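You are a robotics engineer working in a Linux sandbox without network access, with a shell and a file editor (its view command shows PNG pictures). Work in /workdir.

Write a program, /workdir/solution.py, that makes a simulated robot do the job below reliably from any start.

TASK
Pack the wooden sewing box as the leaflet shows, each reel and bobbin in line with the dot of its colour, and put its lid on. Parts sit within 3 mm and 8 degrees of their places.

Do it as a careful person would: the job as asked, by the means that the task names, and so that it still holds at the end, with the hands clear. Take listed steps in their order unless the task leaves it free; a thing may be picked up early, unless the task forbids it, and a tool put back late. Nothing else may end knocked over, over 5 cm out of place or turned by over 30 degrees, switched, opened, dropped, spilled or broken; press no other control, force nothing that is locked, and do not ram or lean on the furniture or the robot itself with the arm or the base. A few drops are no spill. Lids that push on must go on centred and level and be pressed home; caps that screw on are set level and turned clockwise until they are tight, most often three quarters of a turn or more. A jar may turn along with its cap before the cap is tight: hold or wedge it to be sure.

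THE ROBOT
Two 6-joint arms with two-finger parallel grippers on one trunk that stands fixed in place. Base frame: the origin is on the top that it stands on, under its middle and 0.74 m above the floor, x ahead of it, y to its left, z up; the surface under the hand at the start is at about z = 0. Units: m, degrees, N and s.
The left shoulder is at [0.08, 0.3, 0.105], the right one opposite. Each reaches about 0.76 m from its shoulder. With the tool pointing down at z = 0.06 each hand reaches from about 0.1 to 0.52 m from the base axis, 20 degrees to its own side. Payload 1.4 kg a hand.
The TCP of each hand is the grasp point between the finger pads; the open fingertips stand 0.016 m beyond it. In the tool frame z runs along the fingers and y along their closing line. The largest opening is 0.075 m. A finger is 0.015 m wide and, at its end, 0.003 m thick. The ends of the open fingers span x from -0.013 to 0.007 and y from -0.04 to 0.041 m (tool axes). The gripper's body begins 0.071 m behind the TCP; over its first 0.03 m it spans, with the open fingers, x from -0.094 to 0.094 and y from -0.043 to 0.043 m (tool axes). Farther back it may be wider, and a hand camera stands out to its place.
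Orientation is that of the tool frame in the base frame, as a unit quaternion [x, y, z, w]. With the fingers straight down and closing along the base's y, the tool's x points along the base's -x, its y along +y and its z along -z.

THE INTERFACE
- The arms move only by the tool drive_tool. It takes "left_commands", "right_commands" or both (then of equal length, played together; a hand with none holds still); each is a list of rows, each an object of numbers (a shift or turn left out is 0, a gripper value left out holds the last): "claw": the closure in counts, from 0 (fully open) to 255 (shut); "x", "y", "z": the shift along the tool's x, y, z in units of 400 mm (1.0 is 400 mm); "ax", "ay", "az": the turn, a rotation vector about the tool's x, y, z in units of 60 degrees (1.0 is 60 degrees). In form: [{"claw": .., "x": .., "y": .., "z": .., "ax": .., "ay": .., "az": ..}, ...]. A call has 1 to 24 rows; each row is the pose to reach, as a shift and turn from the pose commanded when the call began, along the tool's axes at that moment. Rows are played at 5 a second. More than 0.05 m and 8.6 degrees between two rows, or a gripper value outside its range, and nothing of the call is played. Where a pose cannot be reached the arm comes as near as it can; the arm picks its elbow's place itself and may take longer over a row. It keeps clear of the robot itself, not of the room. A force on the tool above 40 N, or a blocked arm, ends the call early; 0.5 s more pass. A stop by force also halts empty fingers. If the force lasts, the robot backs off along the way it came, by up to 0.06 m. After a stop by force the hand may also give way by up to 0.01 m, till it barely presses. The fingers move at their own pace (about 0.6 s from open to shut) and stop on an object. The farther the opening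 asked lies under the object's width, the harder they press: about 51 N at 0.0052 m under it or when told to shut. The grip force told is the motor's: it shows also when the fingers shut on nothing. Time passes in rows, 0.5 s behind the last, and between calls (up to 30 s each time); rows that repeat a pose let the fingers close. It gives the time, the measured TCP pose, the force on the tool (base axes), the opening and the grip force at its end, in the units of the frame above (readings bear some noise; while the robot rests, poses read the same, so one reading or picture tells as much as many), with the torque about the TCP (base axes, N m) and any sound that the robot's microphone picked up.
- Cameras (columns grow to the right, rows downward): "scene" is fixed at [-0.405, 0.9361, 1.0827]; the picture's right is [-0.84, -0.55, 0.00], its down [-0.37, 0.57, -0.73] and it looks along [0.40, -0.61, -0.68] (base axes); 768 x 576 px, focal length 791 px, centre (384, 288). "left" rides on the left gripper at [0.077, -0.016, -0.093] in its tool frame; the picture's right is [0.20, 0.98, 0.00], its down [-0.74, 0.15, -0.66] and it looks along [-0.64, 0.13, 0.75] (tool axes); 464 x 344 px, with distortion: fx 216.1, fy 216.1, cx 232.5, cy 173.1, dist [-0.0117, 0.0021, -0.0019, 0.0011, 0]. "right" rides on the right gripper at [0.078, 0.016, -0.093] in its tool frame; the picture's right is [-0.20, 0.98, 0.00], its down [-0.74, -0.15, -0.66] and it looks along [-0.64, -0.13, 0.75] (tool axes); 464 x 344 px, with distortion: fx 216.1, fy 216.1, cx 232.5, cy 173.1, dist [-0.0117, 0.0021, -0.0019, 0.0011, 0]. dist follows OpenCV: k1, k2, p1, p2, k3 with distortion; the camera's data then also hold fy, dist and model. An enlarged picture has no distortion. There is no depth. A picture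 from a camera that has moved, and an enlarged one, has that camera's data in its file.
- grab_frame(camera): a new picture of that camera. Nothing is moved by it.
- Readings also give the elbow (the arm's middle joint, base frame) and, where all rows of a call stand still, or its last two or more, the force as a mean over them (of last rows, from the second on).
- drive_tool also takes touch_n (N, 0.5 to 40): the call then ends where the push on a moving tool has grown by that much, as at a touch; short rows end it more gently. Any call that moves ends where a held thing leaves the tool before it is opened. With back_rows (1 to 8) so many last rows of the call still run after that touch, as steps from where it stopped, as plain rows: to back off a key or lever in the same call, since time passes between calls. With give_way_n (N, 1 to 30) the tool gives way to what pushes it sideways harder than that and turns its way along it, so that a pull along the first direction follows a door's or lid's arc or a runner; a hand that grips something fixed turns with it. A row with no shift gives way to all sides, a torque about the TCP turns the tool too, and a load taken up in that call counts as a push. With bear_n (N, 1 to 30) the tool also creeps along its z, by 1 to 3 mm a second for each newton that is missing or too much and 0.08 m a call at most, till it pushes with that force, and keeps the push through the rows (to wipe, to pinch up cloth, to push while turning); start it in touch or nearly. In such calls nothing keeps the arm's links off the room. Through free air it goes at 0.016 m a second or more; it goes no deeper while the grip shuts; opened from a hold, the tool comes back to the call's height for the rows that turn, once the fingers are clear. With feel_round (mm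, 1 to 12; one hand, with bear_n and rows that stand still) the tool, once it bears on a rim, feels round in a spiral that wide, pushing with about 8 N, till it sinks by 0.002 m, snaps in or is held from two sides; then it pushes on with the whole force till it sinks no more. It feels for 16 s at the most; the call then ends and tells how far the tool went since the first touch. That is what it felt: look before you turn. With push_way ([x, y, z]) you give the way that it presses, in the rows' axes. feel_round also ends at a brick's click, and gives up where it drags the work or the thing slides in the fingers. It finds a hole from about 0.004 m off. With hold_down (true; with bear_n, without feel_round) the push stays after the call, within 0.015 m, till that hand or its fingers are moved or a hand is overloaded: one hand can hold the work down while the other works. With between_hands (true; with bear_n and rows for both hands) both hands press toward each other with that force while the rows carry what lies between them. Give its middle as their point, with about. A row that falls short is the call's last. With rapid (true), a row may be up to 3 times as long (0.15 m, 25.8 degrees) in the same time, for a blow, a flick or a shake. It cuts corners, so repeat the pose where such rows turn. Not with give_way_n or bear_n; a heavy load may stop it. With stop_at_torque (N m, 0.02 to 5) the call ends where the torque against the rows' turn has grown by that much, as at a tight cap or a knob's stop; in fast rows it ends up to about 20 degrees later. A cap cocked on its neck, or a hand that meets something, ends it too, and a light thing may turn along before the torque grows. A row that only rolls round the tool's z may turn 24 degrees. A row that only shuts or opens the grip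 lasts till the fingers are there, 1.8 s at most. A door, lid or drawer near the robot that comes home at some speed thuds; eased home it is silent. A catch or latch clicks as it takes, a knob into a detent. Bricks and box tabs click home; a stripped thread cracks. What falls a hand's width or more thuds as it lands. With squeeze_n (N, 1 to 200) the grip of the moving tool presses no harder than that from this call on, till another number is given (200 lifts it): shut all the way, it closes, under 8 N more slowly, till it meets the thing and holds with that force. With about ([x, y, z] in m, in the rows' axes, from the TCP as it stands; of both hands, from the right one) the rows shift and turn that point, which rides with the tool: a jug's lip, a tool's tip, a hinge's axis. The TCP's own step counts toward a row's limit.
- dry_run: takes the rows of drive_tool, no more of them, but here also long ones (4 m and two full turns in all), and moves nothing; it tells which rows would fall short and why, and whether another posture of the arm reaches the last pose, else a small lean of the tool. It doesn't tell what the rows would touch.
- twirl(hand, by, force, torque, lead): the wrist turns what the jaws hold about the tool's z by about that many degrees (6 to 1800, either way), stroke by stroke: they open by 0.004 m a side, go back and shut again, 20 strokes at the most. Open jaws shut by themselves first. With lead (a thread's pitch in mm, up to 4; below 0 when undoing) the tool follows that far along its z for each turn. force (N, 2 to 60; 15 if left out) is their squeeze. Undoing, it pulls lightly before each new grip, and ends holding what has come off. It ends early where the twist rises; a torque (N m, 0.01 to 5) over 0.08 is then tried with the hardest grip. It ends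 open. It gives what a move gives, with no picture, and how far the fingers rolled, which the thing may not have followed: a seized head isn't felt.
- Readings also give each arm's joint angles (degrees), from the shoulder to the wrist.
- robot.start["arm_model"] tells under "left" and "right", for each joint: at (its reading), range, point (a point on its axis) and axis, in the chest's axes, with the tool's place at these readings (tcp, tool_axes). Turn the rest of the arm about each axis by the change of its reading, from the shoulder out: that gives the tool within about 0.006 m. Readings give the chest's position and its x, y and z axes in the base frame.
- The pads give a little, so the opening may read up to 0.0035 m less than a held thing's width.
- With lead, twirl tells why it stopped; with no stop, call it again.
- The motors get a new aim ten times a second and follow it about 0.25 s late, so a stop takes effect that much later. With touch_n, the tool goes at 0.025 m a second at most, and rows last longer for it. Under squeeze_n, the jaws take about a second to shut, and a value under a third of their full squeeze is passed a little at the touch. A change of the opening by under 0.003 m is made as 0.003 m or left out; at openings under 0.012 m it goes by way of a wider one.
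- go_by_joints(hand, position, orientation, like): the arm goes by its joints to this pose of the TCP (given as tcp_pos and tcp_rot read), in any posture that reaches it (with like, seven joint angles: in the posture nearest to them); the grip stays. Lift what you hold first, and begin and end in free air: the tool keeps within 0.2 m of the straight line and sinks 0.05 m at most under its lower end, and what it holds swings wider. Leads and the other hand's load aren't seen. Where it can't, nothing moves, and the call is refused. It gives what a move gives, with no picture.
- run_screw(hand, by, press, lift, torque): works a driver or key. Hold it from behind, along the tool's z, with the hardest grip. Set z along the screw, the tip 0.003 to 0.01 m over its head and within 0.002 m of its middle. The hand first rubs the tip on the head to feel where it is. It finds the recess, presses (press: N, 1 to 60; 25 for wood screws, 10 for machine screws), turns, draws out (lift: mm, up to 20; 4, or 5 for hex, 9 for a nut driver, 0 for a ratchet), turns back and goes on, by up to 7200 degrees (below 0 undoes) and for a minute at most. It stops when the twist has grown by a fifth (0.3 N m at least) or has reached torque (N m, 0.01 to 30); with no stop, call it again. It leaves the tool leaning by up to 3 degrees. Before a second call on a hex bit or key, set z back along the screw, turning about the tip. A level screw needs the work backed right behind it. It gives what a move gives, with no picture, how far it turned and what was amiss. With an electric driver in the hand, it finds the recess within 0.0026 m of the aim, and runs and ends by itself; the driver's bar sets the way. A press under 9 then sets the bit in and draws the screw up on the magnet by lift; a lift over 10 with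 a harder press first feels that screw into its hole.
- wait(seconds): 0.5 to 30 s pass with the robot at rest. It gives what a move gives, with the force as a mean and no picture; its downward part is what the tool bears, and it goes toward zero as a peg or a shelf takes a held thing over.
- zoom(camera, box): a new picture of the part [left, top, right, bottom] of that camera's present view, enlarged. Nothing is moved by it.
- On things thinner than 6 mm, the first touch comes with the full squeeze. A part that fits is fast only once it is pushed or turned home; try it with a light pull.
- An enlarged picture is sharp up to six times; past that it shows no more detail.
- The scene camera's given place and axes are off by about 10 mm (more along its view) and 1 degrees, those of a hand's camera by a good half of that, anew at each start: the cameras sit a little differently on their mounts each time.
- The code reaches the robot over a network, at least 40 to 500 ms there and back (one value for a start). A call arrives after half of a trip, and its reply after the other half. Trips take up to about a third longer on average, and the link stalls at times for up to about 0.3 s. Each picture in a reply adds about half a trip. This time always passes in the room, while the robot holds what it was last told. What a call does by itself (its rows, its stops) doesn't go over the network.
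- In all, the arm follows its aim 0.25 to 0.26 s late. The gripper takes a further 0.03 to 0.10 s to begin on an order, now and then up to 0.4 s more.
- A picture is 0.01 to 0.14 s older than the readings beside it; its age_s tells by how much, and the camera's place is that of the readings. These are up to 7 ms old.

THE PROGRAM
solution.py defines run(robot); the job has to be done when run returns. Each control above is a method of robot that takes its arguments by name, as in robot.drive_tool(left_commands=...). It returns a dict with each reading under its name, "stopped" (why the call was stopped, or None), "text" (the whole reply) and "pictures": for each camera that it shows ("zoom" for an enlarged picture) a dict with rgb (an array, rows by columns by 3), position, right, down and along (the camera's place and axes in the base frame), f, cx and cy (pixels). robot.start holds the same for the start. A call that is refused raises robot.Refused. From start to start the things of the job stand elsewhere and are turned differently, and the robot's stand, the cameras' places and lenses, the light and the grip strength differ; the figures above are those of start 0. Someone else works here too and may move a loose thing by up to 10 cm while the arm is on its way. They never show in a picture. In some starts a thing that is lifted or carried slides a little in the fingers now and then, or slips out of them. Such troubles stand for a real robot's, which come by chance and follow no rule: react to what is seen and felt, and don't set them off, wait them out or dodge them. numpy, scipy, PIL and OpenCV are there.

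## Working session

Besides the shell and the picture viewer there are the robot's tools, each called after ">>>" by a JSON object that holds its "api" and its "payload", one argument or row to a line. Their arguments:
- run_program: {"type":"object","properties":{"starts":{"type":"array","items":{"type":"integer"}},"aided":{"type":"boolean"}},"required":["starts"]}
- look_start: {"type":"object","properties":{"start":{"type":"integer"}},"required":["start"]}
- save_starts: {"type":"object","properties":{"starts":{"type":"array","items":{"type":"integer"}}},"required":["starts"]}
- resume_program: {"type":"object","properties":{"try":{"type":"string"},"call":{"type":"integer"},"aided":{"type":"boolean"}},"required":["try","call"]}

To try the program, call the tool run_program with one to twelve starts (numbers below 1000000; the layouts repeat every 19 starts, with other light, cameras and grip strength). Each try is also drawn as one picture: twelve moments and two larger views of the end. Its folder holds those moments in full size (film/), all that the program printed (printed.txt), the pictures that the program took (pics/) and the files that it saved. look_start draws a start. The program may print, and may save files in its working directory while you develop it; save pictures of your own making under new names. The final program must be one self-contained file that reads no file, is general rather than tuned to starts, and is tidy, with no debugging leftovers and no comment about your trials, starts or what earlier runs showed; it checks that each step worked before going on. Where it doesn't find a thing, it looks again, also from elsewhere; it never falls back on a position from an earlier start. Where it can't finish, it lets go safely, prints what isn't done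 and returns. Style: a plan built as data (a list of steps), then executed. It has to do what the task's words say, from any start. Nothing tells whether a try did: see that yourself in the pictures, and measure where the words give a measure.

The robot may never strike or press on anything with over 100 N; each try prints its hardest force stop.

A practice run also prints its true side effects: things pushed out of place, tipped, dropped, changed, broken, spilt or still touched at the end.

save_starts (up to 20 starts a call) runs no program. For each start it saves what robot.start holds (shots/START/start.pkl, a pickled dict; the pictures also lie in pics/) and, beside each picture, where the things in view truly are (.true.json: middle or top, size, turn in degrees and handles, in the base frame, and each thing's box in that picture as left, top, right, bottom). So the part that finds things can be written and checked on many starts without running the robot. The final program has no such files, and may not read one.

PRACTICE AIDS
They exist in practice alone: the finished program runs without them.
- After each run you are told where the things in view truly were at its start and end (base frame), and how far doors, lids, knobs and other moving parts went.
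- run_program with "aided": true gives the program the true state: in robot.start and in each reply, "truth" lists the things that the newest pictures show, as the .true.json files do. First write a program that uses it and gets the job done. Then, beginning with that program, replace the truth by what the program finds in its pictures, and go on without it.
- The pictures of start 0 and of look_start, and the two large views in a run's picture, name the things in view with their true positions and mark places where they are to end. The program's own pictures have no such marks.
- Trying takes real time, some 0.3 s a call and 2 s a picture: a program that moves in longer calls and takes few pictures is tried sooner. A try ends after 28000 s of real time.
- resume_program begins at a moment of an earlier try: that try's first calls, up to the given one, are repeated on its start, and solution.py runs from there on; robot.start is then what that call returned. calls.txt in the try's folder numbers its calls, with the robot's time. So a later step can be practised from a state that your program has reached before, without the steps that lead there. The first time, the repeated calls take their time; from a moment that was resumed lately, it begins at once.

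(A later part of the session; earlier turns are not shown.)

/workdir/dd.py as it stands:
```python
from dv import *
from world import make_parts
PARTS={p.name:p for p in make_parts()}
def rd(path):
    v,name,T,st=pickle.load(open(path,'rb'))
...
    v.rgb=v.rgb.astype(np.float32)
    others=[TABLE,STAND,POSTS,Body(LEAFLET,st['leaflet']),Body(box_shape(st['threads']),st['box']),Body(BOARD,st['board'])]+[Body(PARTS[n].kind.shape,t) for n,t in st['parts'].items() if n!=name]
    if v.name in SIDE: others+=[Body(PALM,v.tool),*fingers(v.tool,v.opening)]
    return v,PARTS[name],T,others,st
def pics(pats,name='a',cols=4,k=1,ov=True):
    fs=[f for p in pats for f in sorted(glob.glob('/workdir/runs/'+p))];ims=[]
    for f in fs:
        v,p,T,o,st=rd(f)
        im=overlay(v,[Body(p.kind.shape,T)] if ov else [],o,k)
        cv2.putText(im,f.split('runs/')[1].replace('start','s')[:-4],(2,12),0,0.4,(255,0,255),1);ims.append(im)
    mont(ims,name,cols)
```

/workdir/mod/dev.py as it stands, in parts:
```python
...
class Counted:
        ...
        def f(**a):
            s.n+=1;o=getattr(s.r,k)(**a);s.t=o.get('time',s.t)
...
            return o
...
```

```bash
        for height in (*np.arange(catch - 5 * MM, MM, -9 * MM), -2 * MM):
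            lag = arm.glide(self.over(move, height, spot), 2.5 * MM if height > catch - 8 * MM else 4 * MM)
            dev('  in', f'{height / MM:.1f} lag {lag / MM:.1f}', self.off_seat(move)[0] / (MM, MM, DEG), f'{self.off_seat(move)[1] / MM:.1f}', arm.force)
            if lag > 2.5 * MM:
                break
        if self.off_seat(move)[1] > catch - (1.2 if part.tight else 2.5) * MM:
            return False
        for force in (12, 19, 26) if part.tight else (5,):
            if self.off_seat(move)[1] > (-9 if force == 12 else 1.5) * MM:
                arm.press(self.over(move, 0, self.off_seat(move)[0]), self.goal(part)[:3, 3], force)
                dev('  after', f'{self.off_seat(move)[1] / MM:.1f}')
        return self.off_seat(move)[1] < min(0.55 * catch, 6 * MM)

    # ------------------------------------------------------------ checking

    def verdict(self, part, view):
        """Whether a view shows a packed part on its seat (None if it doesn't tell), and where it does show it."""
        sighting = self.sight(view, part, spread((0.5, 0.5, 0.7), 1), spread((1.5, 1.5, 3.5), (5, 5, 2)))
        off, tilt = apply(sighting.T, part.kind.shape.centre) - part.body.centre, angle_between(sighting.T[:3, Z], part.T[:3, Z])
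        dev(' seat', part.name, off / MM, f'tilt {tilt / DEG:.1f}', true_off(self, view, part, part.T))
        if sighting.seen < 0.3:
            return None, part.T
        return sighting.match + sighting.score > 0.8 and length(off) < 2.8 * MM and tilt < 7 * DEG, sighting.T

    def inspect(self, part, hand):
        """Looks whether a part is on its seat, if need be from other sides too; if not, it counts as loose again."""
        against = []
        for side in (None, 0.8, -0.8):
            views = self.glimpse(part.body.centre, side, 0.13) if side else [self.picture(hand)]
            for view in views:
                if not side:
                    self.align(view)
                self.things()
                view = self.close_up(view.name, part.body)
                dump(self, view, part, part.T, 'seat')  # dev
                seated, T = self.verdict(part, view)
                if seated:
                    return
                against += [T] * (seated is not None)
            if len(against) > 1:
                break
        if against:
            part.packed, part.T = False, against[-1]
            raise Trouble(f'the {part.name} is not on its seat')
E
cat > mod/job.py <<'E'
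from skills import *

# ---------------------------------------------------------------- the job

TRIES = 12


class Job(Packer):
    """Carries out the steps of the plan. due holds the parts that belong in the box by now, step by step."""

    def __init__(self, robot):
        super().__init__(robot)
        self.due = []

    def effort(self, part):
        return 30 if part.lost else min(self.router(part, self.goal(part)).take(part.T).cost, 60)

    def pack(self, *names):
        """Packs some parts, the handiest first, after any earlier one that has come off its seat."""
        if names and (parts := [self.parts[name] for name in names]) not in self.due:
            self.due.append(parts)
        while loose := next(filter(None, ([part for part in step if not part.packed] for step in self.due)), None):
            if self.held:
                part = self.held
            else:
                part = loose[0] if len(loose) == 1 else min(loose, key=lambda p: self.effort(p) + 10 * max(p.tries - 2, 0))
            part.tries += 1
            dev(part.name, self.robot.n, round(self.robot.t), clock())
            if part.tries > TRIES:
                raise Hopeless(f'the {part.name} could not be packed')
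            if not self.held:
                if part.lost:
                    self.hunt(part)
                try:
                    self.take(part, self.goal(part))
                except NoWay:
                    self.take(self.blocker(part), None)
            self.put(self.goal(self.held) if self.held in loose else None)
            keep(self, f'state{self.robot.n}')  # dev

    def blocker(self, part):
        """The neighbour without which a part could be gripped."""
        for other in self.neighbours(part, 0.1):
            if np.isfinite(self.router(part, self.goal(part), other).take(part.T).cost):
                dev('  blocker', other.name)
                return other
        part.lost = True
        raise Trouble(f'no grip fits the {part.name}')

    def check_box(self):
        """Looks over everything in the box, and packs again what is not on its seat."""
        self.pack()
        doubtful = [part for step in self.due for part in step]
        for side in (0, 0.9, -0.9):
            for view in self.glimpse(self.belief.place('box')[:3, 3], side, 0.2) if doubtful else ():
                self.things()
                dump(self, view, doubtful[0], doubtful[0].T, 'all')  # dev
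                doubtful = [part for part in doubtful if not self.verdict(part, view)[0]]
        for part in doubtful:
            for view in self.glimpse(part.body.centre, 0, 0.13):
                self.inspect(part, view.name)

    def recover(self):
        """After a mishap: sees whether the load is still there, lifts the hand clear and looks for the box and the board."""
        if self.held:
            arm = self.arms[self.holder]
            arm.grip(None)
            if arm.opening < max(self.width - 5 * MM, 2 * MM):
                self.things()
                self.held.lost, self.held = True, None
        self.withdraw()
        if self.surveyed:
            self.check_landmarks()

    def rest(self):
        """Sets down what is still held, and takes the hands clear."""
        if self.held:
            self.put(None)
        self.withdraw()
        self.park(*SIDE)

    def carry_out(self, step):
        """Does a step, recovering from mishaps on the way; tells whether it got done."""
        for attempt in range(step.attempts):
            try:
                if attempt:
                    self.recover()
                step.action(self, *step.parts)
                return True
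            except Trouble as trouble:
                print(f'{step.title}: {trouble}')
                dev('TROUBLE', trouble, self.robot.n)
                if isinstance(trouble, Hopeless):
                    break
        return False


class Hopeless(Trouble):
    """Trying again has not helped."""


@dataclasses.dataclass
class Step:
    title: str
    action: callable
    parts: tuple = ()
    attempts: int = 20


PLAN = [
    Step('get ready', Job.wake, attempts=3),
    Step('find the box', Job.find_box, attempts=3),
    Step('find the parts', Job.find_parts, attempts=3),
    Step('put the reels on their pegs', Job.pack, tuple(f'{thread} reel' for thread in THREADS)),
    Step('put the bobbins on their pins', Job.pack, tuple(f'{thread} bobbin' for thread in THREADS)),
    Step('put the tape measure in its ring', Job.pack, ('tape measure',)),
    Step('put in the pincushion, the thimble and the chalk', Job.pack, ('pincushion', 'thimble', 'chalk')),
    Step('put in the needle tube', Job.pack, ('needle tube',)),
    Step('slide the divider in', Job.pack, ('divider',)),
    Step('check the packed box', Job.check_box),
    Step('put the lid on', Job.pack, ('lid',)),
]
FINISH = Step('take the hands clear', Job.rest, attempts=3)


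def run(robot):
    robot = Counted(robot)  # dev
    job, left = Job(robot), list(PLAN)
    left = resume(job, left)  # dev
    while left and job.carry_out(left[0]):
        left.pop(0)
        if job.surveyed: keep(job, f'state{robot.n}')  # dev
    if not job.carry_out(FINISH):
        left.append(FINISH)
    print('Not done: ' + '; '.join(step.title for step in left) if left else 'The sewing box is packed and its lid is on.')
    dev('END', [step.title for step in left], robot.n, robot.t, clock())
E
cat > mod/dev.py <<'E'
from shapes import *
import time,pickle,copy,os
np.set_printoptions(precision=1,suppress=True,linewidth=200)
T0=time.time();RESUME=None
def clock(): return round(time.time()-T0)
def dev(*a,**k):
    with open('dev.txt','a') as f: print(*a,file=f,**k)
def keep(w,name):
    d=dict(x=w.belief.__dict__,arms={h:{k:v for k,v in a.__dict__.items() if k not in('robot','belief')} for h,a in w.arms.items()},
           parts={n:(p.T,p.packed,p.lost,p.tries) for n,p in w.parts.items()},held=w.held and w.held.name,leaflet=w.leaflet.T,
           lens={k:(v.f,v.c) for k,v in w.lens.items()},
           **{k:getattr(w,k) for k in ('gain','wall','dots','surveyed','holder','width','perch')})
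    pickle.dump(d,open(f'{name}.pkl','wb'))
def restore(w,path):
    d=pickle.load(open(path,'rb'));w.belief.__dict__.update(d['x'])
    for h,a in d['arms'].items(): w.arms[h].__dict__.update(a)
    for n,v in d['parts'].items(): p=w.parts[n];p.T,p.packed,p.lost,p.tries=v;p.tries=0
    for k in ('gain','wall','dots','surveyed','holder','width','perch'): setattr(w,k,d[k])
    for k,(f,c) in d['lens'].items(): w.lens[k].f,w.lens[k].c=f,c
    w.held=d['held'] and w.parts[d['held']];w.landmarks=dict(box=box_shape(w.threads()),board=BOARD);w.leaflet=Body(LEAFLET,d['leaflet'])
def resume(job,left):
    if RESUME:
        run,n=RESUME
        if 'scene' in job.robot.start['pictures']: pass
        restore(job,f'/workdir/runs/{run}/state{n}.pkl');job.robot.n=n
        return left[3:]
    return [s for s in left if not s.parts or not ONLY or any(k in p for k in ONLY for p in s.parts)]
ONLY=()
class Counted:
    """numbers the calls like calls.txt"""
    def __init__(s,r,n=0):
        s.r,s.n,s.start,s.Refused,s.t,s.truth=r,n,r.start,r.Refused,0,None
        if RESUME: s.start=pickle.load(open(f'/workdir/runs/{RESUME[0]}/start.pkl','rb'))
        pickle.dump(dict(s.start),open('start.pkl','wb'))
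    def __getattr__(s,k):
        def f(**a):
            s.n+=1;o=getattr(s.r,k)(**a);s.t=o.get('time',s.t)
            if k in('zoom','grab_frame'):
                s.truth=o.get('truth')
                for t in s.truth or ():
                    if 'sewing box' in t['name'] and 'lid' not in t['name']: s.box=t
            return o
        return f
def true_off(w,view,part,T):
    """true minus believed centre, relative to the box"""
    b=w.robot.__dict__.get('box');ts=[t for t in view.truth or () if part.name.split()[-1] in t['name']]
    if not b or not ts: return ''
    B=w.belief.place('box');Bt=shift(*b['centre'][:2])@turn(Z,np.arctan2(B[1,0],B[0,0]) if abs((np.arctan2(B[1,0],B[0,0])/DEG-b['yaw']+90)%180-90)<1.2 else b['yaw']*DEG)
    c=apply(Bt@inv(B)@T,part.kind.shape.centre);t=min(ts,key=lambda t:length(c-t['centre']))
    return f"TRUE {(t['centre']-c)/MM} t{t['tilt']}"
def dump(w,view,part,T,tag):
    v={k:x for k,x in view.__dict__.items() if k not in('hsv','maps')};v['rgb']=cv2.imencode('.png',np.clip(np.round(view.rgb),0,255).astype(np.uint8))[1];v['hidden']=cv2.imencode('.png',view.hidden)[1]
    w.things();st=dict(parts={n:p.T for n,p in w.parts.items() if p.T is not None},box=w.belief.place('box'),board=w.belief.place('board'),leaflet=w.leaflet.T,threads=w.threads())
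    pickle.dump((v,part.name,T,st),open(f'd{w.robot.n:04d}_{tag}_{part.name.replace(" ","_")}.pkl','wb'))
E
cat > build.py <<'E'
"""build.py [dev] [ONLY=(...)] [RESUME=(run,n)]: joins mod/*.py into solution.py"""
import re,sys
DEV='dev' in sys.argv;out=[]
for m in 'geometry shapes vision belief'.split()+['dev']*DEV+'arm planner world search skills job'.split():
    text=open(f'/workdir/mod/{m}.py').read()
    if m=='dev': text+=''.join(a+'\n' for a in sys.argv if '=' in a)
    lines=[l for l in text.split('\n') if not re.match(r'from \w+ import \*',l)]
    if not DEV: lines=[l for l in lines if not l.endswith('# dev') and not l.strip().startswith('dev(')]
    out.append('\n'.join(lines).strip('\n'))
head=open('/workdir/mod/head.txt').read()
open('/workdir/solution.py','w').write(head+'\n\n\n'.join(out)+'\n')
compile(open('/workdir/solution.py').read(),'solution.py','exec');print(sum(o.count('\n') for o in out),'lines')
E
cat > mod/head.txt <<'E'
"""Packs the sewing box as its leaflet shows, and puts the lid on.

The things are found by fitting their shapes to the pictures. Each part is gripped after a close look, carried to
its seat (over a stop on the table if it has to be stood up or handed over), lowered softly till it goes in, and
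checked there. PLAN, at the end, lists the steps.
"""
E
python - <<'E'
p='/workdir/dd.py';s=open(p).read()
s=s.replace("v,name,T,st=pickle.load(open(path,'rb'));v.rgb=v.rgb.astype(np.float32)","""v,name,T,st=pickle.load(open(path,'rb'))
    if isinstance(v,dict):
        d=v;v=View.__new__(View);v.__dict__.update(d);v.maps={};v.rgb=cv2.imdecode(d['rgb'],-1);v.hidden=cv2.imdecode(d['hidden'],-1)
    v.rgb=v.rgb.astype(np.float32)""")
open(p,'w').write(s)
E
python build.py dev; python -c "import solution"; python -m pyflakes solution.py 2>&1 | head; df -h /workdir | tail -1; du -sh runs/017_start3
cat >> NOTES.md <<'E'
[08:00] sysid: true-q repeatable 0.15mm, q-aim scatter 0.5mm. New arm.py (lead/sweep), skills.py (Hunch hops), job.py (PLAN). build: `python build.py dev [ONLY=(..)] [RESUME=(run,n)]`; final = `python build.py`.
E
```

```text
2091 lines
python3.13: No module named pyflakes
/dev/vda        252G  3.0G   79G   4% /
70M	runs/017_start3
```

```bash
cd /workdir; python build.py dev "ONLY=('chalk','divider','lid')"
```

```text
2092 lines
```

>>> {"api": "run_program", "payload": {
  "starts": [0,7,3,12],
  "aided": true
}}

```text
start 0: the program ran to its end; ended at 1264 s after 839 calls; force stops 0; side effects: none; picture: runs/020_start0/film.png
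truly, at the start (base frame, m): wooden sewing box middle [0.365, 0.13, 0.034], turned -90.0 degrees; cotton reel middle [0.512, -0.3, 0.022], turned -55.0 degrees; plastic bobbin middle [0.106, -0.069, 0.006], turned 118.0 degrees; cotton reel middle [0.375, -0.258, 0.028], turned -90.0 degrees; plastic bobbin middle [0.381, -0.162, 0.012], turned 155.0 degrees; cotton reel middle [0.415, -0.055, 0.028], turned 77.0 degrees; plastic bobbin middle [0.266, -0.224, 0.012], turned -117.0 degrees; cotton reel middle [0.414, -0.109, 0.028], turned 5.0 degrees; cotton reel middle [0.435, -0.258, 0.028], turned -90.0 degrees; plastic bobbin middle [0.315, -0.258, 0.012], turned -90.0 degrees; pink tape measure middle [0.275, -0.077, 0.015], turned 57.0 degrees; green pincushion middle [0.315, -0.196, 0.026], turned -90.0 degrees; purple needle tube middle [0.393, -0.208, 0.032], turned 159.0 degrees; blue marking chalk middle [0.375, -0.072, 0.026], turned -90.0 degrees; wooden divider middle [0.487, -0.165, 0.031], turned 0.0 degrees; sewing box lid middle [0.333, 0.403, 0.024], turned 179.0 degrees
truly, at the end (base frame, m): wooden sewing box middle [0.368, 0.134, 0.034], turned -90.0 degrees; cotton reel middle [0.512, -0.3, 0.022], turned -55.0 degrees; plastic bobbin middle [0.106, -0.069, 0.006], turned 118.0 degrees; cotton reel middle [0.375, -0.258, 0.028], turned -90.0 degrees; plastic bobbin middle [0.381, -0.162, 0.012], turned 155.0 degrees; cotton reel middle [0.415, -0.055, 0.028], turned 77.0 degrees; plastic bobbin middle [0.266, -0.224, 0.012], turned -117.0 degrees; cotton reel middle [0.414, -0.109, 0.028], turned 5.0 degrees; cotton reel middle [0.435, -0.258, 0.028], turned -90.0 degrees; plastic bobbin middle [0.315, -0.258, 0.012], turned -90.0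 degrees; pink tape measure middle [0.275, -0.077, 0.015], turned 57.0 degrees; green pincushion middle [0.42, 0.034, 0.028], turned -167.0 degrees; brass thimble middle [0.375, 0.034, 0.037], turned 99.0 degrees; purple needle tube middle [0.393, -0.208, 0.032], turned 159.0 degrees; blue marking chalk middle [0.185, 0.013, 0.004], turned -121.0 degrees; wooden divider middle [0.487, -0.165, 0.031], turned 0.0 degrees
put in the pincushion, the thimble and the chalk: the chalk does not go in
put in the pincushion, the thimble and the chalk: the chalk is not seen where it was
put in the pincushion, the thimble and the chalk: the thimble is not seen where it was
put in the pincushion, the thimble and the chalk: the fingers missed the chalk
put in the pincushion, the thimble and the chalk: the fingers missed the chalk
put in the pincushion, the thimble and the chalk: the chalk is not seen where it was
put in the pincushion, the thimble and the chalk: the chalk is not to be seen
put in the pincushion, the thimble and the chalk: the chalk is not seen where it was
put in the pincushion, the thimble and the chalk: the fingers missed the chalk
put in the pincushion, the thimble and the chalk: the chalk is not seen where it was
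put in the pincushion, the thimble and the chalk: the chalk is not to be seen
put in the pincushion, the thimble and the chalk: the fingers missed the chalk
put in the pincushion, the thimble and the chalk: the chalk could not be packed
Not done: put in the pincushion, the thimble and the chalk; slide the divider in; check the packed box; put the lid on

start 7: the program ran to its end; ended at 728 s after 518 calls; force stops 0; side effects: none; picture: runs/020_start7/film.png
truly, at the start (base frame, m): wooden sewing box middle [0.294, 0.098, 0.034], turned 157.0 degrees; cotton reel middle [0.435, -0.246, 0.028], turned -90.0 degrees; plastic bobbin middle [0.293, -0.198, 0.012], turned -120.0 degrees; cotton reel middle [0.379, -0.329, 0.028], turned -54.0 degrees; plastic bobbin middle [0.506, -0.348, 0.006], turned -4.0 degrees; cotton reel middle [0.435, -0.122, 0.028], turned -90.0 degrees; plastic bobbin middle [0.26, -0.148, 0.012], turned 58.0 degrees; cotton reel middle [0.381, -0.223, 0.028], turned 119.0 degrees; cotton reel middle [0.435, -0.308, 0.028], turned -90.0 degrees; plastic bobbin middle [0.38, -0.268, 0.012], turned 3.0 degrees; pink tape measure middle [0.169, -0.111, 0.009], turned 161.0 degrees; green pincushion middle [0.313, -0.278, 0.026], turned -52.0 degrees; brass thimble middle [0.329, -0.098, 0.017], turned -93.0 degrees; purple needle tube middle [0.389, -0.168, 0.032], turned 147.0 degrees; blue marking chalk middle [0.375, -0.122, 0.026], turned -90.0 degrees; wooden divider middle [0.487, -0.215, 0.031], turned 0.0 degrees
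truly, at the end (base frame, m): wooden sewing box middle [0.294, 0.098, 0.034], turned 157.0 degrees; cotton reel middle [0.434, -0.246, 0.028], turned -90.0 degrees; plastic bobbin middle [0.292, -0.198, 0.012], turned -120.0 degrees; cotton reel middle [0.378, -0.329, 0.028], turned -54.0 degrees; plastic bobbin middle [0.506, -0.348, 0.006], turned -4.0 degrees; cotton reel middle [0.434, -0.122, 0.028], turned -90.0 degrees; plastic bobbin middle [0.259, -0.148, 0.012], turned 58.0 degrees; cotton reel middle [0.38, -0.223, 0.028], turned 119.0 degrees; cotton reel middle [0.434, -0.308, 0.028], turned -90.0 degrees; plastic bobbin middle [0.379, -0.268, 0.012], turned 3.0 degrees; pink tape measure middle [0.169, -0.111, 0.009], turned 161.0 degrees; green pincushion middle [0.182, 0.089, 0.028], turned 134.0 degrees; purple needle tube middle [0.389, -0.168, 0.032], turned 147.0 degrees; blue marking chalk middle [0.226, 0.193, 0.028], turned -23.0 degrees; wooden divider middle [0.235, 0.123, 0.033], turned -23.0 degrees; sewing box lid middle [0.333, 0.418, 0.024], turned -9.0 degrees
put in the pincushion, the thimble and the chalk: the right arm was stopped: stopped in row 5 (right hand): the held thing left the tool; the commanded pose is now the measured one
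put the lid on: the fingers missed the lid
put the lid on: the fingers missed the lid
put the lid on: the fingers missed the lid
put the lid on: the fingers missed the lid
put the lid on: the fingers missed the lid
put the lid on: the fingers missed the lid
put the lid on: the fingers missed the lid
put the lid on: the fingers missed the lid
put the lid on: the fingers missed the lid
put the lid on: the lid is not seen where it was
put the lid on: the fingers missed the lid
put the lid on: the fingers missed the lid
put the lid on: the lid could not be packed
Not done: put the lid on

start 3: the program ran to its end; ended at 852 s after 600 calls; force stops 0; side effects: none; picture: runs/020_start3/film.png
truly, at the start (base frame, m): wooden sewing box middle [0.392, 0.233, 0.034], turned -89.0 degrees; cotton reel middle [0.522, -0.092, 0.022], turned 2.0 degrees; plastic bobbin middle [0.3, -0.195, 0.006], turned 71.0 degrees; cotton reel middle [0.349, -0.156, 0.028], turned -169.0 degrees; plastic bobbin middle [0.323, 0.024, 0.012], turned 91.0 degrees; cotton reel middle [0.435, 0.028, 0.028], turned -90.0 degrees; plastic bobbin middle [0.081, -0.132, 0.006], turned -105.0 degrees; cotton reel middle [0.435, -0.034, 0.028], turned -90.0 degrees; plastic bobbin middle [0.187, 0.032, 0.006], turned -115.0 degrees; cotton reel middle [0.39, -0.094, 0.028], turned 174.0 degrees; plastic bobbin middle [0.338, -0.044, 0.012], turned -122.0 degrees; pink tape measure middle [0.124, -0.021, 0.009], turned -153.0 degrees; green pincushion middle [0.315, -0.096, 0.026], turned -90.0 degrees; brass thimble middle [0.418, 0.066, 0.011], turned -17.0 degrees; purple needle tube middle [0.451, -0.096, 0.032], turned 14.0 degrees; blue marking chalk middle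 [0.375, 0.028, 0.026], turned -90.0 degrees
truly, at the end (base frame, m): wooden sewing box middle [0.34, 0.232, 0.034], turned -104.0 degrees; cotton reel middle [0.525, -0.092, 0.022], turned 2.0 degrees; plastic bobbin middle [0.3, -0.195, 0.006], turned 71.0 degrees; cotton reel middle [0.352, -0.156, 0.028], turned -170.0 degrees; plastic bobbin middle [0.326, 0.024, 0.012], turned 91.0 degrees; cotton reel middle [0.194, -0.016, 0.022], turned -131.0 degrees; plastic bobbin middle [0.081, -0.132, 0.006], turned -105.0 degrees; cotton reel middle [0.438, -0.034, 0.028], turned -90.0 degrees; plastic bobbin middle [0.187, 0.032, 0.006], turned -115.0 degrees; cotton reel middle [0.393, -0.094, 0.028], turned 174.0 degrees; plastic bobbin middle [0.341, -0.044, 0.012], turned -122.0 degrees; pink tape measure middle [0.124, -0.021, 0.009], turned -153.0 degrees; green pincushion middle [0.366, 0.123, 0.028], turned -106.0 degrees; brass thimble middle [0.322, 0.134, 0.037], turned 49.0 degrees; purple needle tube middle [0.454, -0.096, 0.032], turned 14.0 degrees; blue marking chalk middle [0.256, 0.151, 0.028], turned -104.0 degrees
put in the pincushion, the thimble and the chalk: the thimble is not seen where it was
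slide the divider in: the left hand does not come free
slide the divider in: the left hand does not come free
slide the divider in: the divider does not go in
slide the divider in: the divider is caught on the rim
slide the divider in: the box is not seen where it was
slide the divider in: the box is not seen where it was
slide the divider in: the box is not seen where it was
slide the divider in: the box is not seen where it was
slide the divider in: the box is not seen where it was
slide the divider in: the box is not seen where it was
slide the divider in: the box is not seen where it was
slide the divider in: the divider could not be packed
Not done: slide the divider in; check the packed box; put the lid on

start 12: the program ran to its end; ended at 784 s after 450 calls; force stops 0; side effects: none; picture: runs/020_start12/film.png
truly, at the start (base frame, m): wooden sewing box middle [0.332, 0.1, 0.034], turned -176.0 degrees; cotton reel middle [0.435, -0.196, 0.028], turned -90.0 degrees; plastic bobbin middle [0.264, -0.093, 0.012], turned 89.0 degrees; cotton reel middle [0.375, -0.258, 0.028], turned -90.0 degrees; plastic bobbin middle [0.328, -0.038, 0.009], turned -42.0 degrees; cotton reel middle [0.435, -0.072, 0.028], turned -90.0 degrees; plastic bobbin middle [0.287, -0.264, 0.012], turned 164.0 degrees; cotton reel middle [0.439, -0.147, 0.028], turned 54.0 degrees; plastic bobbin middle [0.214, -0.062, 0.006], turned -1.0 degrees; cotton reel middle [0.435, -0.258, 0.028], turned -90.0 degrees; plastic bobbin middle [0.514, -0.298, 0.006], turned -179.0 degrees; pink tape measure middle [0.075, -0.114, 0.009], turned -21.0 degrees; green pincushion middle [0.315, -0.196, 0.026], turned -90.0 degrees; brass thimble middle [0.363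, -0.165, 0.017], turned -21.0 degrees; purple needle tube middle [0.52, -0.24, 0.026], turned -94.0 degrees; blue marking chalk middle [0.375, -0.072, 0.026], turned -90.0 degrees
truly, at the end (base frame, m): wooden sewing box middle [0.332, 0.099, 0.034], turned -176.0 degrees; cotton reel middle [0.434, -0.196, 0.028], turned -90.0 degrees; plastic bobbin middle [0.263, -0.093, 0.012], turned 89.0 degrees; cotton reel middle [0.374, -0.258, 0.028], turned -90.0 degrees; plastic bobbin middle [0.328, -0.038, 0.009], turned -43.0 degrees; cotton reel middle [0.434, -0.072, 0.028], turned -90.0 degrees; plastic bobbin middle [0.286, -0.264, 0.012], turned 164.0 degrees; cotton reel middle [0.438, -0.147, 0.028], turned 54.0 degrees; plastic bobbin middle [0.212, -0.062, 0.006], turned -1.0 degrees; cotton reel middle [0.434, -0.258, 0.028], turned -90.0 degrees; plastic bobbin middle [0.514, -0.298, 0.006], turned -179.0 degrees; pink tape measure middle [0.075, -0.114, 0.009], turned -21.0 degrees; green pincushion middle [0.237, 0.04, 0.028], turned -6.0 degrees; brass thimble middle [0.233, 0.087, 0.037], turned -94.0 degrees; purple needle tube middle [0.52, -0.24, 0.026], turned -94.0 degrees; blue marking chalk middle [0.229, 0.154, 0.028], turned 4.0 degrees
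find the parts: the right arm did not get there
find the parts: the right arm did not get there
put in the pincushion, the thimble and the chalk: the fingers missed the pincushion
put in the pincushion, the thimble and the chalk: the right arm did not get there
put in the pincushion, the thimble and the chalk: the pincushion is not on its seat
put the lid on: the right arm did not get there
put the lid on: the fingers missed the lid
put the lid on: the fingers missed the lid
put the lid on: the lid is not seen where it was
put the lid on: the lid is not seen where it was
put the lid on: the fingers missed the lid
put the lid on: the fingers missed the lid
put the lid on: the fingers missed the lid
put the lid on: the fingers missed the lid
put the lid on: the fingers missed the lid
put the lid on: the lid is not seen where it was
put the lid on: the fingers missed the lid
put the lid on: the lid could not be packed
Not done: put the lid on
```

```bash
cd /workdir; cut -c1-170 runs/020_start7/dev.txt | head -150
```

```text
dots ('white', 'black', 'red', 'blue', 'yellow') [0 1 2 3 4]
unseen blue bobbin
  hunt blue bobbin [  79.5 -159.9    5.4] 0.63 8
  found blue bobbin [  79.3 -160.3    6.5] [-0.  0.  1.]
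thimble 72 100 175
  LAG [-4.   0.4 -0.2  0.   3.3 -3.4] [ 1.7 -0.4  3.5]
    0.97/0.58 0.97/0.61 seen 1.00 study [-0.2 -1.2 -0.2] tilt 2.0 TRUE [0.2 1.1 0.9] t0
  take left cost 1.5 room 20.4 above -0.9
  down [2.1 0.5 0.3] [-0.   0.3 -0.6  0.5  0.2 -0. ]
  grip 16.3 18.0
    0.92/0.55 0.91/0.55 seen 0.99 load [-0.7  0.3 -1.7] [ 0.3 -0.2 -0.7]
  put cost 1.8 room 1.8 True [200.1 131.7  26.6]
    box 0.80 TRUE [ 1.   0.1 -0.3] t1    0.78/0.58 0.78/0.58 seen 0.99 load [-0.2 -0.   0.2] [ 0.2 -0.1 -0. ]
    box 0.79 TRUE [0.9 0.6 0.1] t1    0.74/0.64 0.74/0.64 seen 0.79 load [-0.1 -0.   0.1] [ 0.  -0.1 -0. ]
  hover [0. 0. 0.] [-0.6 -0.6 -0.1] 3.3
  in 7.0 lag 1.8 [-0.3 -0.3 -0.2] 8.9 [-0.4 -0.1  0.6]
  in -2.0 lag 1.8 [ 0.3  0.3 -0.2] -0.2 [-0.3  0.7  1.9]
    0.97/0.78 0.97/0.78 seen 0.48 seat thimble [ 0.2  0.3 -0.3] tilt 0.0 TRUE [ 0.5 -0.3 -0.6] t0
pincushion 103 151 280
  review white bobbin 0.14 [0. 0. 0.]
    0.75/0.62 0.75/0.64 seen 1.00 study [-0.7  1.   0.6] tilt 0.2 TRUE [-0.4 -0.3 -1.4] t0
  take right cost 5.0 room 27.8 above 0.6
  down [-1.6 -1.3 -0.3] [-0.3 -0.1 -0.1  0.   0.  -0.1]
  grip 38.4 40.0
TROUBLE the right arm was stopped: stopped in row 5 (right hand): the held thing left the tool; the commanded pose is now the measured one 114
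  landmark box 0.88
  landmark board 0.78
chalk 122 188 347
  LAG [-0.3  0.1 -0.1  0.7  0.6 -1.3] [0.8 0.9 0.8]
    0.86/0.71 0.86/0.71 seen 0.93 study [-0.2  0.1 -0.8] tilt 0.2 TRUE [ 0.  -0.   1.6] t0
  take right cost 4.9 room 27.3 above -1.5
  down [-0.2 -0.1  1.2] [-0.1 -0.3  0.  -0.   0.1 -0.1]
  down [-0.1 -0.2  0.3]
  grip 7.1 8.0
    0.75/0.72 0.75/0.74 seen 0.69 load [-1.  -0.3 -1.2] [-0.5 -0.1 -0.1]
  put cost 4.8 room 22.3 False [210. -40.   0.]
    0.90/0.76 0.90/0.76 seen 0.68 load [ 0.5 -0.1  0. ] [0.1 0.4 0.8]
  stop 2.8089375367491183
chalk 146 225 423
    1.00/0.92 1.00/0.95 seen 1.00 study [ 1.5 -2.4 -0.6] tilt 0.9 TRUE [0.9 1.2 0.7] t0
  take left cost 0.9 room 45.7 above -0.6
  down [1.1 0.1 0.9] [-0.3  0.2 -0.3  0.2 -0.1 -0.1]
  grip 7.1 8.0
    0.95/0.88 0.96/0.92 seen 0.94 load [-1.   0.1 -2.3] [ 0.8 -0.5 -0.2]
  put cost 0.6 room 5.6 True [226.6 194.3   8.6]
    box 0.86 TRUE [-0.7 -0.2  0.4] t0    0.47/0.76 0.41/0.83 seen 0.89 load [-0.8  0.2  1.9] [-0.1 -0.8  0.1]
    box 0.87 TRUE [-1.2 -0.   2.9] t1    0.44/0.95 0.44/0.93 seen 0.75 load [ 0.1  0.  -1.3] [ 0.2 -1.2 -0.5]
  hover [0. 0. 0.] [ 0.   0.7 -0.3] 2.6
  hover [0. 0. 0.] [-0.7  0.4  0.1] 3.3
  hover [0. 0. 0.] [-1.4 -0.5 -0.1] 3.0
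  in 8.4 lag 0.9 [-0.3 -0.7 -0.1] 9.3 [ 0.  -0.4  1.2]
  in -2.0 lag 0.4 [ 0.2 -0.5  0.1] -1.5 [ 0.4 -0.4  0.6]
    0.80/0.84 0.82/0.82 seen 0.76 seat chalk [ 0.2  0.2 -0.3] tilt 0.9 TRUE [ 0.8 -0.1 -0.5] t0
pincushion 179 274 518
  hunt pincushion [ 313.2 -280.    26.7] 0.66 0
  found pincushion [ 313.4 -280.3   26.5] [0. 0. 1.]
    0.88/0.62 0.88/0.62 seen 1.00 study [-0.1  1.   0.8] tilt 0.8 TRUE [-0.1  1.5 -1.3] t0
  take right cost 3.9 room 40.7 above 0.6
  down [0.4 0.4 0.5] [ 0.  -0.3 -0.2  0.2  0.1 -0.1]
  grip 38.8 40.0
    0.86/0.53 0.84/0.53 seen 0.99 load [-0.6  0.3 -1.8] [ 0.9 -2.1 -0.4]
  put cost 5.0 room 0.7 True [181.9  89.3   8.6]
    box 0.78 TRUE [-0.5 -0.1 -1.5] t3    0.86/0.46 0.85/0.44 seen 0.99 load [ 0.1 -0.1  0.1] [-0.5 -0.9  0.2]
    box 0.81 TRUE [-1.   0.4 -1.8] t3    0.86/0.46 0.86/0.48 seen 1.00 load [-0.1 -0.2 -0.3] [-0.4 -0.8  0.1]
  hover [0. 0. 0.] [-0.  -1.  -0.1] 4.7
  hover [0. 0. 0.] [-1.2 -0.2 -0.1] 5.4
  hover [0. 0. 0.] [ 0.4 -0.2 -0. ] 1.7
  in 2.6 lag 1.5 [ 0.4  0.1 -0.1] 4.1 [ 1.2 -0.9  1.1]
  in -2.0 lag 5.7 [ 1.1 -0.8 -0.1] 3.7 [0.9 1.2 4.3]
  pressed 5 [-0.2 -0.3  2.8] [ 1.3 -0.3  7.5]
  after 4.4
    box 0.78 TRUE [-0.  -0.2 -1.4] t4    0.85/0.37 0.85/0.42 seen 0.95 load [-0.3 -0.1  0.3] [-0.4 -0.3  0.1]
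  BLOCKED [ 0.3 -0.4 -0.5] rest 5.7
  hover [0.  0.5 0. ] [-1.   0.5 -0.1] 4.4
  hover [0.  0.5 0. ] [ 0.  -0.1  0.1] 0.9
  in 2.6 lag 5.6 [ 0.1 -0.3  0.1] 8.2 [1.2 3.  5. ]
    box 0.76 TRUE [-0.3 -0.2 -1.4] t4    0.87/0.41 0.87/0.45 seen 1.00 load [-0.   0.  -0.2] [-0.3  0.1  0.1]
  BLOCKED [-1.5  0.6 -0.1] rest 0.4
  hover [0.  0.5 0. ] [ 0.4 -0.4  0.1] 4.9
  in 2.6 lag 2.9 [ 0.7 -0.4  0.2] 5.5 [1.3 0.1 1.2]
    box 0.75 TRUE [-1.  -0.1 -2. ] t4    0.84/0.47 0.84/0.47 seen 0.99 load [ 0.4  0.3 -0.7] [-0.3 -0.1  0.1]
  BLOCKED [-4.2 -0.3  0.1] rest 2.4
  hover [0.  0.5 0. ] [-2.  -0.8 -0. ] 2.4
  hover [0.  0.5 0. ] [-1.7 -0.1 -0.2] 2.4
  hover [0.  0.5 0. ] [-1.3 -0.4 -0.2] 5.3
  in 2.6 lag 6.3 [-1.9 -0.7 -0.4] 8.9 [3.  1.6 5.4]
    box 0.76 TRUE [-3.5  2.1 -4.2] t4    0.83/0.46 0.87/0.42 seen 0.99 load [-1.8 -0.4  2.4] [-0.4  0.3 -0. ]
  BLOCKED [-2.6 -0.2 -0.6] rest 1.4
  hover [0.  0.5 0. ] [-1.  -0.3  0. ] 4.4
  hover [0.  0.5 0. ] [-0.9 -0.5  0.3] 4.8
  hover [0.  0.5 0. ] [-1.4 -0.2 -0.1] 1.3
  in 2.6 lag 6.2 [-1.4 -0.4 -0.7] 8.8 [4.3 1.9 3.8]
    box 0.79 TRUE [-2.9  2.3 -3.7] t4    0.86/0.41 0.82/0.44 seen 0.99 load [-1.8 -0.5  2.4] [ 0.2  0.  -0.2]
  BLOCKED [-2.5 -0.3 -0.8] rest 2.0
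  hover [0.  0.5 0. ] [-0.2 -2.   0.2] 4.6
  hover [0.  0.5 0. ] [-0.6 -0.5 -0.2] 4.0
  hover [0.  0.5 0. ] [-1.1 -0.2 -0.1] 4.1
  in 2.6 lag 7.0 [-1.3 -0.6 -0.4] 9.6 [3.  2.4 6.6]
    box 0.79 TRUE [-3.8  2.4 -3.3] t4    0.82/0.43 0.85/0.42 seen 0.99 load [-0.5 -0.1  1.4] [-0.4  0.   0.2]
  BLOCKED [-1.3  0.1 -0.4] rest -0.2
  hover [0.5 0.5 0. ] [0.5 0.  0.2] 3.2
  in 2.6 lag 8.1 [1.1 0.3 0.1] 10.7 [1.5 1.6 4.9]
    box 0.80 TRUE [-2.6  1.7 -2.5] t3    0.86/0.55 0.85/0.55 seen 1.00 load [-1.5 -0.5  1.1] [ 0.7 -0.9 -0.2]
  BLOCKED [5.8 0.6 0.2] rest -2.1
  hover [0.5 0.5 0. ] [ 1.4  0.7 -0.1] -0.4
  hover [0.5 0.5 0. ] [1.3 0.9 0.3] 2.8
  hover [0.5 0.5 0. ] [ 0.8 -0.5  0. ] 5.2
  in 2.6 lag 1.3 [ 2.9 -0.4  0.1] 3.9 [0.4 0.9 1.9]
  in -2.0 lag 5.8 [ 2.1 -0.6 -0.1] 3.9 [1.3 0.5 4.4]
  pressed 5 [-0.4 -0.1  2.4] [2.1 1.7 8.7]
  after 2.9
    0.87/0.45 0.80/0.47 seen 0.97 seat pincushion [0.2 0.5 0.6] tilt 1.4 TRUE [ 0.3  0.4 -1.3] t0
divider 266 397 798
  review white reel 0.18 [0. 0. 0.]
    0.73/0.77 0.75/0.74 seen 0.73 study [-0.2  0.4  0. ] tilt 0.5 TRUE [-0.7  2.3  0.6] t0
  take right cost 0.7 room 26.9 above -0.6
  down [-0.2  1.4  0.3] [ 0.2 -0.3  0.3 -0.2  0.1  0.2]
  grip 4.1 5.0
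    0.91/0.63 0.92/0.63 seen 0.79 load [-1.1 -0.4 -0.8] [-0.1  0.5  0.3]
  put cost 0.2 room 14.4 True [234.7 124.1   8.6]
    box 0.77 TRUE [-0.8 -0.5 -2.6] t0    0.75/0.85 0.76/0.83 seen 0.78 load [1.  0.5 1.9] [ 0.2 -0.9 -0.2]
    box 0.80 TRUE [-0.2 -0.1 -0.7] t0    0.82/0.85 0.84/0.83 seen 0.76 load [-0.6  0.1 -0.2] [-0.  -0.5 -0.1]
  hover [0. 0. 0.] [-1.1  0.4 -0.3] 2.7
  hover [0. 0. 0.] [-0.5 -0.8  0.2] 2.5
  hover [0. 0. 0.] [-0.7 -0.2 -0.1] 5.4
  in 41.1 lag 7.4 [-1.1 -0.2  0. ] 49.7 [1.2 2.2 2.9]
    box 0.82 TRUE [-0.2 -1.1 -1.1] t0    0.80/0.84 0.81/0.84 seen 0.76 load [-0.2  0.1 -0.4] [ 0.  -0.5 -0.1]
  BLOCKED [-0.6 -0.9  0.2] rest -3.5
  hover [0. 0. 0.] [-1.7  0.7 -0. ] 3.6
  hover [0. 0. 0.] [-0.9  0.1 -0.2] 4.1
  in 41.1 lag 7.0 [-2.   0.2 -0.2] 49.5 [-0.7 -2.2  3.3]
    box 0.79 TRUE [ 0.1 -0.4 -1. ] t0    0.83/0.85 0.84/0.83 seen 0.76 load [ 0.1 -0.  -0.1] [ 0.1 -0.4  0. ]
  BLOCKED [-4.4  1.2 -0.2] rest -2.9
  hover [0. 0. 0.] [-3.3 -0.2  0.1] 3.1
  in 41.1 lag 5.5 [-3.7 -1.4  0.2] 48.4 [-0.1  2.5  1.4]
    box 0.79 TRUE [-1.6 -2.8  0.8] t0    0.82/0.85 0.82/0.85 seen 0.76 load [ 1.8  0.3 -2.1] [-0.2 -0.1  0.1]
  BLOCKED [-3.3 -1.5  0.3] rest -2.5
  hover [0. 0. 0.] [-3.8 -1.6  0.3] 3.7
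  hover [0. 0. 0.] [-3.7  0.   0.2] 8.5
  in 41.1 lag 4.6 [-4.1 -0.3  0.2] 47.2 [ 0.4 -0.4  2.4]
    box 0.80 TRUE [-1.9 -3.6  1.3] t0    0.81/0.84 0.82/0.84 seen 0.76 load [ 1.7  0.2 -1.6] [-0.3 -0.1 -0. ]
  BLOCKED [-2.8 -0.4  0.3] rest -1.4
  hover [0. 0. 0.] [-3.  -0.6  0.3] 6.1
  hover [0. 0. 0.] [-2.8  0.6 -0.1] 2.7
  hover [0. 0. 0.] [-2.9  1.4  0.1] 8.3
  in 41.1 lag 5.2 [-3.4 -0.4 -0.1] 48.1 [1.6 2.  2.1]
    box 0.81 TRUE [-2.1 -2.8  1.3] t0    0.80/0.84 0.82/0.89 seen 0.76 load [ 1.1  0.3 -1.7] [ 0.1 -0.   0. ]
  BLOCKED [-2.7  0.3 -0.1] rest -1.5
  hover [ 0.   0.  -0.3] [-2.7 -0.2 -0.1] 2.7
  in 41.1 lag 4.8 [-3.2 -0.8 -0.3] 47.8 [2.1 4.9 3.2]
```

```bash
cd /workdir; grep -v hover runs/020_start7/dev.txt | cut -c1-150 | sed -n '112,165p'; grep -h -E "LAG|DRY" runs/020_*/dev.txt | cut -c1-200 | head -40
```

```text
  in 41.1 lag 5.2 [-3.4 -0.4 -0.1] 48.1 [1.6 2.  2.1]
    box 0.81 TRUE [-2.1 -2.8  1.3] t0    0.80/0.84 0.82/0.89 seen 0.76 load [ 1.1  0.3 -1.7] [ 0.1 -0.   0. ]
  BLOCKED [-2.7  0.3 -0.1] rest -1.5
  in 41.1 lag 4.8 [-3.2 -0.8 -0.3] 47.8 [2.1 4.9 3.2]
    box 0.80 TRUE [-1.3 -2.1  1.7] t0    0.77/0.83 0.82/0.85 seen 0.76 load [ 1.   0.2 -1.3] [-0.1 -0.  -0. ]
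  BLOCKED [-2.3 -0.7 -0.3] rest -0.9
  in 41.1 lag 2.1 [-2.7 -0.2  0.1] 44.4 [-0.9 -1.7 -1. ]
  in 32.1 lag -0.1 [-2.8 -0.2  0.2] 32.9 [ 1.4  1.8 -0.1]
  in 23.1 lag 1.3 [-3.  -0.1  0. ] 25.4 [0.2 0.3 0.1]
  in 14.1 lag -0.3 [-3.1 -0.2 -0. ] 14.8 [1.7 2.4 0.8]
  in 5.1 lag 1.2 [-3.2 -0.3 -0. ] 7.3 [ 0.7  1.  -0.4]
  in -2.0 lag 2.1 [-3.2 -0.6 -0. ] 1.2 [0.5 1.1 1.7]
  LAG [-0.1  0.1 -0.  -1.3 -0.1 -0.2] [-1.  -3.  -0.7]
    0.65/1.00 0.65/1.00 seen 0.67 seat divider [ 0.1 -0.   0.1] tilt 0.2 TRUE [ 0.   0.2 -0.6] t0
    0.60/1.00 0.59/1.00 seen 0.87 seat pincushion [0.3 0.8 1.2] tilt 0.1 TRUE [ 0.3  0.2 -1.3] t0
    0.54/0.78 0.49/0.75 seen 1.00 seat thimble [ 0.7 -0.2 -0.2] tilt 0.6 TRUE [ 0.5 -0.2 -0.6] t0
    0.31/0.99 0.30/0.99 seen 0.78 seat chalk [ 0.5 -0.1 -0.2] tilt 0.8 TRUE [ 0.2 -0.9 -0.5] t0
    0.36/1.00 0.36/1.00 seen 0.67 seat divider [ 0. -0. -0.] tilt 0.1 TRUE [ 0.   0.2 -0.6] t0
lid 338 496 1037
  LAG [-1.9  0.9 -0.8 -0.3  1.8 -2. ] [-0.2 -0.9 -0.8]
    0.84/0.83 0.85/0.83 seen 0.37 study [-5.7  4.5 -1.1] tilt 1.3 TRUE [ 5.7 -4.7  4. ] t0
  take left cost 0.2 room 99.5 above -0.0
  down [-1.2  0.1  0.2] [-0.2 -0.3  0.3  0.2 -0.  -0.3]
  grip 17.7 16.0
TROUBLE the fingers missed the lid 349
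  landmark box 0.85
  landmark board 0.85
lid 352 515 1065
  LAG [-1.5 -0.  -0.1  0.1  0.7 -1. ] [-1.   0.3 -1.1]
    0.86/0.62 0.88/0.71 seen 0.26 study [-0.5  1.6  0.8] tilt 1.0 TRUE [ 5.4 -5.2  3.2] t0
  take left cost 0.7 room 99.5 above -0.0
  down [0.1 0.6 0.1] [-0.3 -0.3  0.2  0.1  0.1 -0.1]
  grip 17.7 16.0
TROUBLE the fingers missed the lid 363
  landmark box 0.85
  landmark board 0.84
lid 368 534 1094
  LAG [ 2.7 -0.2 -0.   0.1 -2.   2.1] [ 0.  -0.1 -0.6]
    0.84/0.75 0.84/0.76 seen 0.40 study [-1.4  0.9 -0.2] tilt 1.2 TRUE [ 6.2 -3.7  3.4] t0
  take left cost 1.6 room 99.5 above -0.0
  down [-1.5  0.7 -0. ] [-0.2 -0.1  0.2  0.1 -0.  -0.2]
  grip 17.7 16.0
TROUBLE the fingers missed the lid 379
  landmark box 0.87
  landmark board 0.87
lid 382 550 1117
  LAG [-2.9  0.5  0.1 -0.2  1.9 -2.3] [ 1.1 -1.9 -2.6]
    0.84/0.83 0.89/0.79 seen 0.23 study [-1.2  1.6  1.5] tilt 0.8 TRUE [ 7.2 -4.3  1.9] t0
  take left cost 1.8 room 99.5 above -0.0
  down [ 0.3 -0.9  0.2] [-0.3 -0.6  0.3  0.2  0.1 -0.3]
  grip 17.7 16.0
TROUBLE the fingers missed the lid 393
  landmark box 0.86
  landmark board 0.86
  LAG [ 1.8  0.1 -0.2  0.  -0.9  1.4] [ 0.2  0.  -1.3]
  LAG [-1.5  0.3  0.1  0.2  0.4 -1. ] [-0.2  0.1 -0.4]
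  LAG [-2.3 -0.3  0.1 -0.1  1.3 -1.6] [ 0.  -0.2  0.6]
  LAG [ 2.3  0.3  0.2  0.1 -1.1  1.4] [ 0.2 -1.   1.8]
  LAG [-2.4 -0.3  0.1 -0.   1.6 -1.9] [-0.6 -1.1  0.5]
  LAG [-1.6  0.3 -0.4 -0.2  0.9 -1.5] [-0.2  0.4  0.5]
  LAG [ 2.2 -0.2  0.   0.1 -1.3  1.7] [ 0.3  0.7 -1.2]
  LAG [-2.2 -0.1  0.2 -0.5  1.3 -1.8] [-0.4 -0.4  0.5]
  LAG [ 0.4  0.2 -0.2  0.5 -0.7  1.7] [1.3 0.3 0.7]
  LAG [-2.2  0.2  0.4 -0.   1.9 -1.7] [0.3 1.  2.1]
  LAG [-0.1  0.4 -1.2  0.9 -0.1  0.1] [-1.6 -0.8 -1.6]
  LAG [-1.8  0.   0.2  0.   1.5 -1.4] [-0.4  0.6  0.9]
  LAG [ 3.1 -0.4  0.5 -0.4 -2.6  2.6] [-0.6 -0.6  0.1]
  LAG [-0.1 -0.8  1.4  0.3 -0.3 -0.2] [-1.  -0.5 -2. ]
  LAG [-2.  -0.4 -0.2  0.9  1.3 -0.9] [ 0.7 -1.   0.1]
  LAG [ 1.4  0.2 -0.   0.3 -0.6  0.6] [-1.8  0.2 -1.9]
  LAG [-8.5 -0.1  0.3 -0.9  4.4 -5.4] [ 0.2 -1.3  1.1]
  LAG [ 3.4 -0.5 -0.   0.4 -0.8  1.2] [-1.2  0.2 -0.5]
  LAG [ 8.3  0.   0.1 -0.9 -5.5  7. ] [ 1.2 -0.5  0.8]
  LAG [ 0.2  0.9 -1.8  0.7 -0.2  0.3] [-1.4  3.4 -1.5]
  LAG [-4.6 -0.   0.4 -0.8  2.4 -3.5] [ 0.3  0.7 -0.6]
  LAG [ 0.5 -0.3  2.1  0.1 -0.3  0.1] [ 0.2 -0.6  1.3]
  LAG [ 2.1  0.2  0.3 -0.1 -0.7  1.1] [-1.1  1.   1.3]
  LAG [-0.2 -0.5  1.7 -0.9  0.2  0.1] [-1.4 -2.6 -1. ]
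  LAG [ 3.2  0.1  0.9 -0.8 -1.1  2.5] [0.6 0.3 0.5]
  LAG [-0.3 -0.7  1.5 -0.9 -0.2 -0.3] [ 0.4 -0.4  0.5]
  LAG [-1.7 -0.3  0.2  0.5  0.2 -0.8] [-1.1  0.  -0.8]
  LAG [-5.9 -0.7  0.3 -0.5  4.4 -5.2] [-0.3  1.2 -2.3]
  LAG [-0.   0.3 -1.4  0.7  0.1 -0.2] [ 0.2 -0.2  1.3]
  LAG [ 0.1  0.1 -0.5  1.3 -0.4  0.2] [-0.2  0.   0.4]
  LAG [ 0.   0.5 -0.2 -1.5  0.6 -0.3] [-2.2 -4.9 -2.4]
  LAG [-0.3 -0.3  1.3 -1.   0.2 -0. ] [3.7 4.8 2.5]
  LAG [ 5.1 -0.6  0.2 -0.7 -3.1  3.9] [0.3 0.9 2. ]
  LAG [-4.3 -0.1 -0.2  0.1  2.6 -3.2] [ 0.1 -0.7  1.1]
  LAG [ 2.9 -0.3  0.4 -0.2 -1.8  1.9] [0.9 0.6 0.1]
  LAG [-3.5  0.1 -0.   0.2  2.4 -2.3] [-0.4 -0.9  1.1]
  LAG [ 2.9  0.1 -0.3 -0.4 -1.8  1.9] [ 1.1 -0.7 -0.4]
  LAG [-2.  -0.   0.3  0.   1.2 -1.2] [ 0.   0.5 -0.7]
  LAG [-0.5  0.1 -0.5  0.6  0.4 -1.6] [0.9 0.5 0.1]
  LAG [-3.1  0.  -0.1  0.2  2.4 -2.4] [ 0.1 -0.1  1.1]
```

```bash
cd /workdir; export OMP_NUM_THREADS=1; ls runs/020_start7 | grep -E "lid|divider" | tr '\n' ' '; cat > t.py <<'E'
from dd import *
fs=sorted(glob.glob('runs/020_start7/d*study_lid*'))
fd=sorted(glob.glob('runs/020_start7/d*load_divider*'));fc=sorted(glob.glob('runs/020_start7/d*load_pinc*'))
pics([f[5:] for f in (fs[0],fs[3],fd[2],fd[4],fc[2],fc[6])],'a',3)
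E
python t.py
```

```text
d0271_study_divider.pkl d0276_load_divider.pkl d0281_load_divider.pkl d0287_load_divider.pkl d0293_load_divider.pkl d0299_load_divider.pkl d0304_load_divider.pkl d0310_load_divider.pkl d0317_load_divider.pkl d0322_load_divider.pkl d0335_seat_divider.pkl d0345_study_lid.pkl d0359_study_lid.pkl d0375_study_lid.pkl d0389_study_lid.pkl d0405_study_lid.pkl d0422_study_lid.pkl d0434_study_lid.pkl d0448_study_lid.pkl d0461_study_lid.pkl d0476_study_lid.pkl d0489_study_lid.pkl d0494_study_lid.pkl d0507_study_lid.pkl 
```

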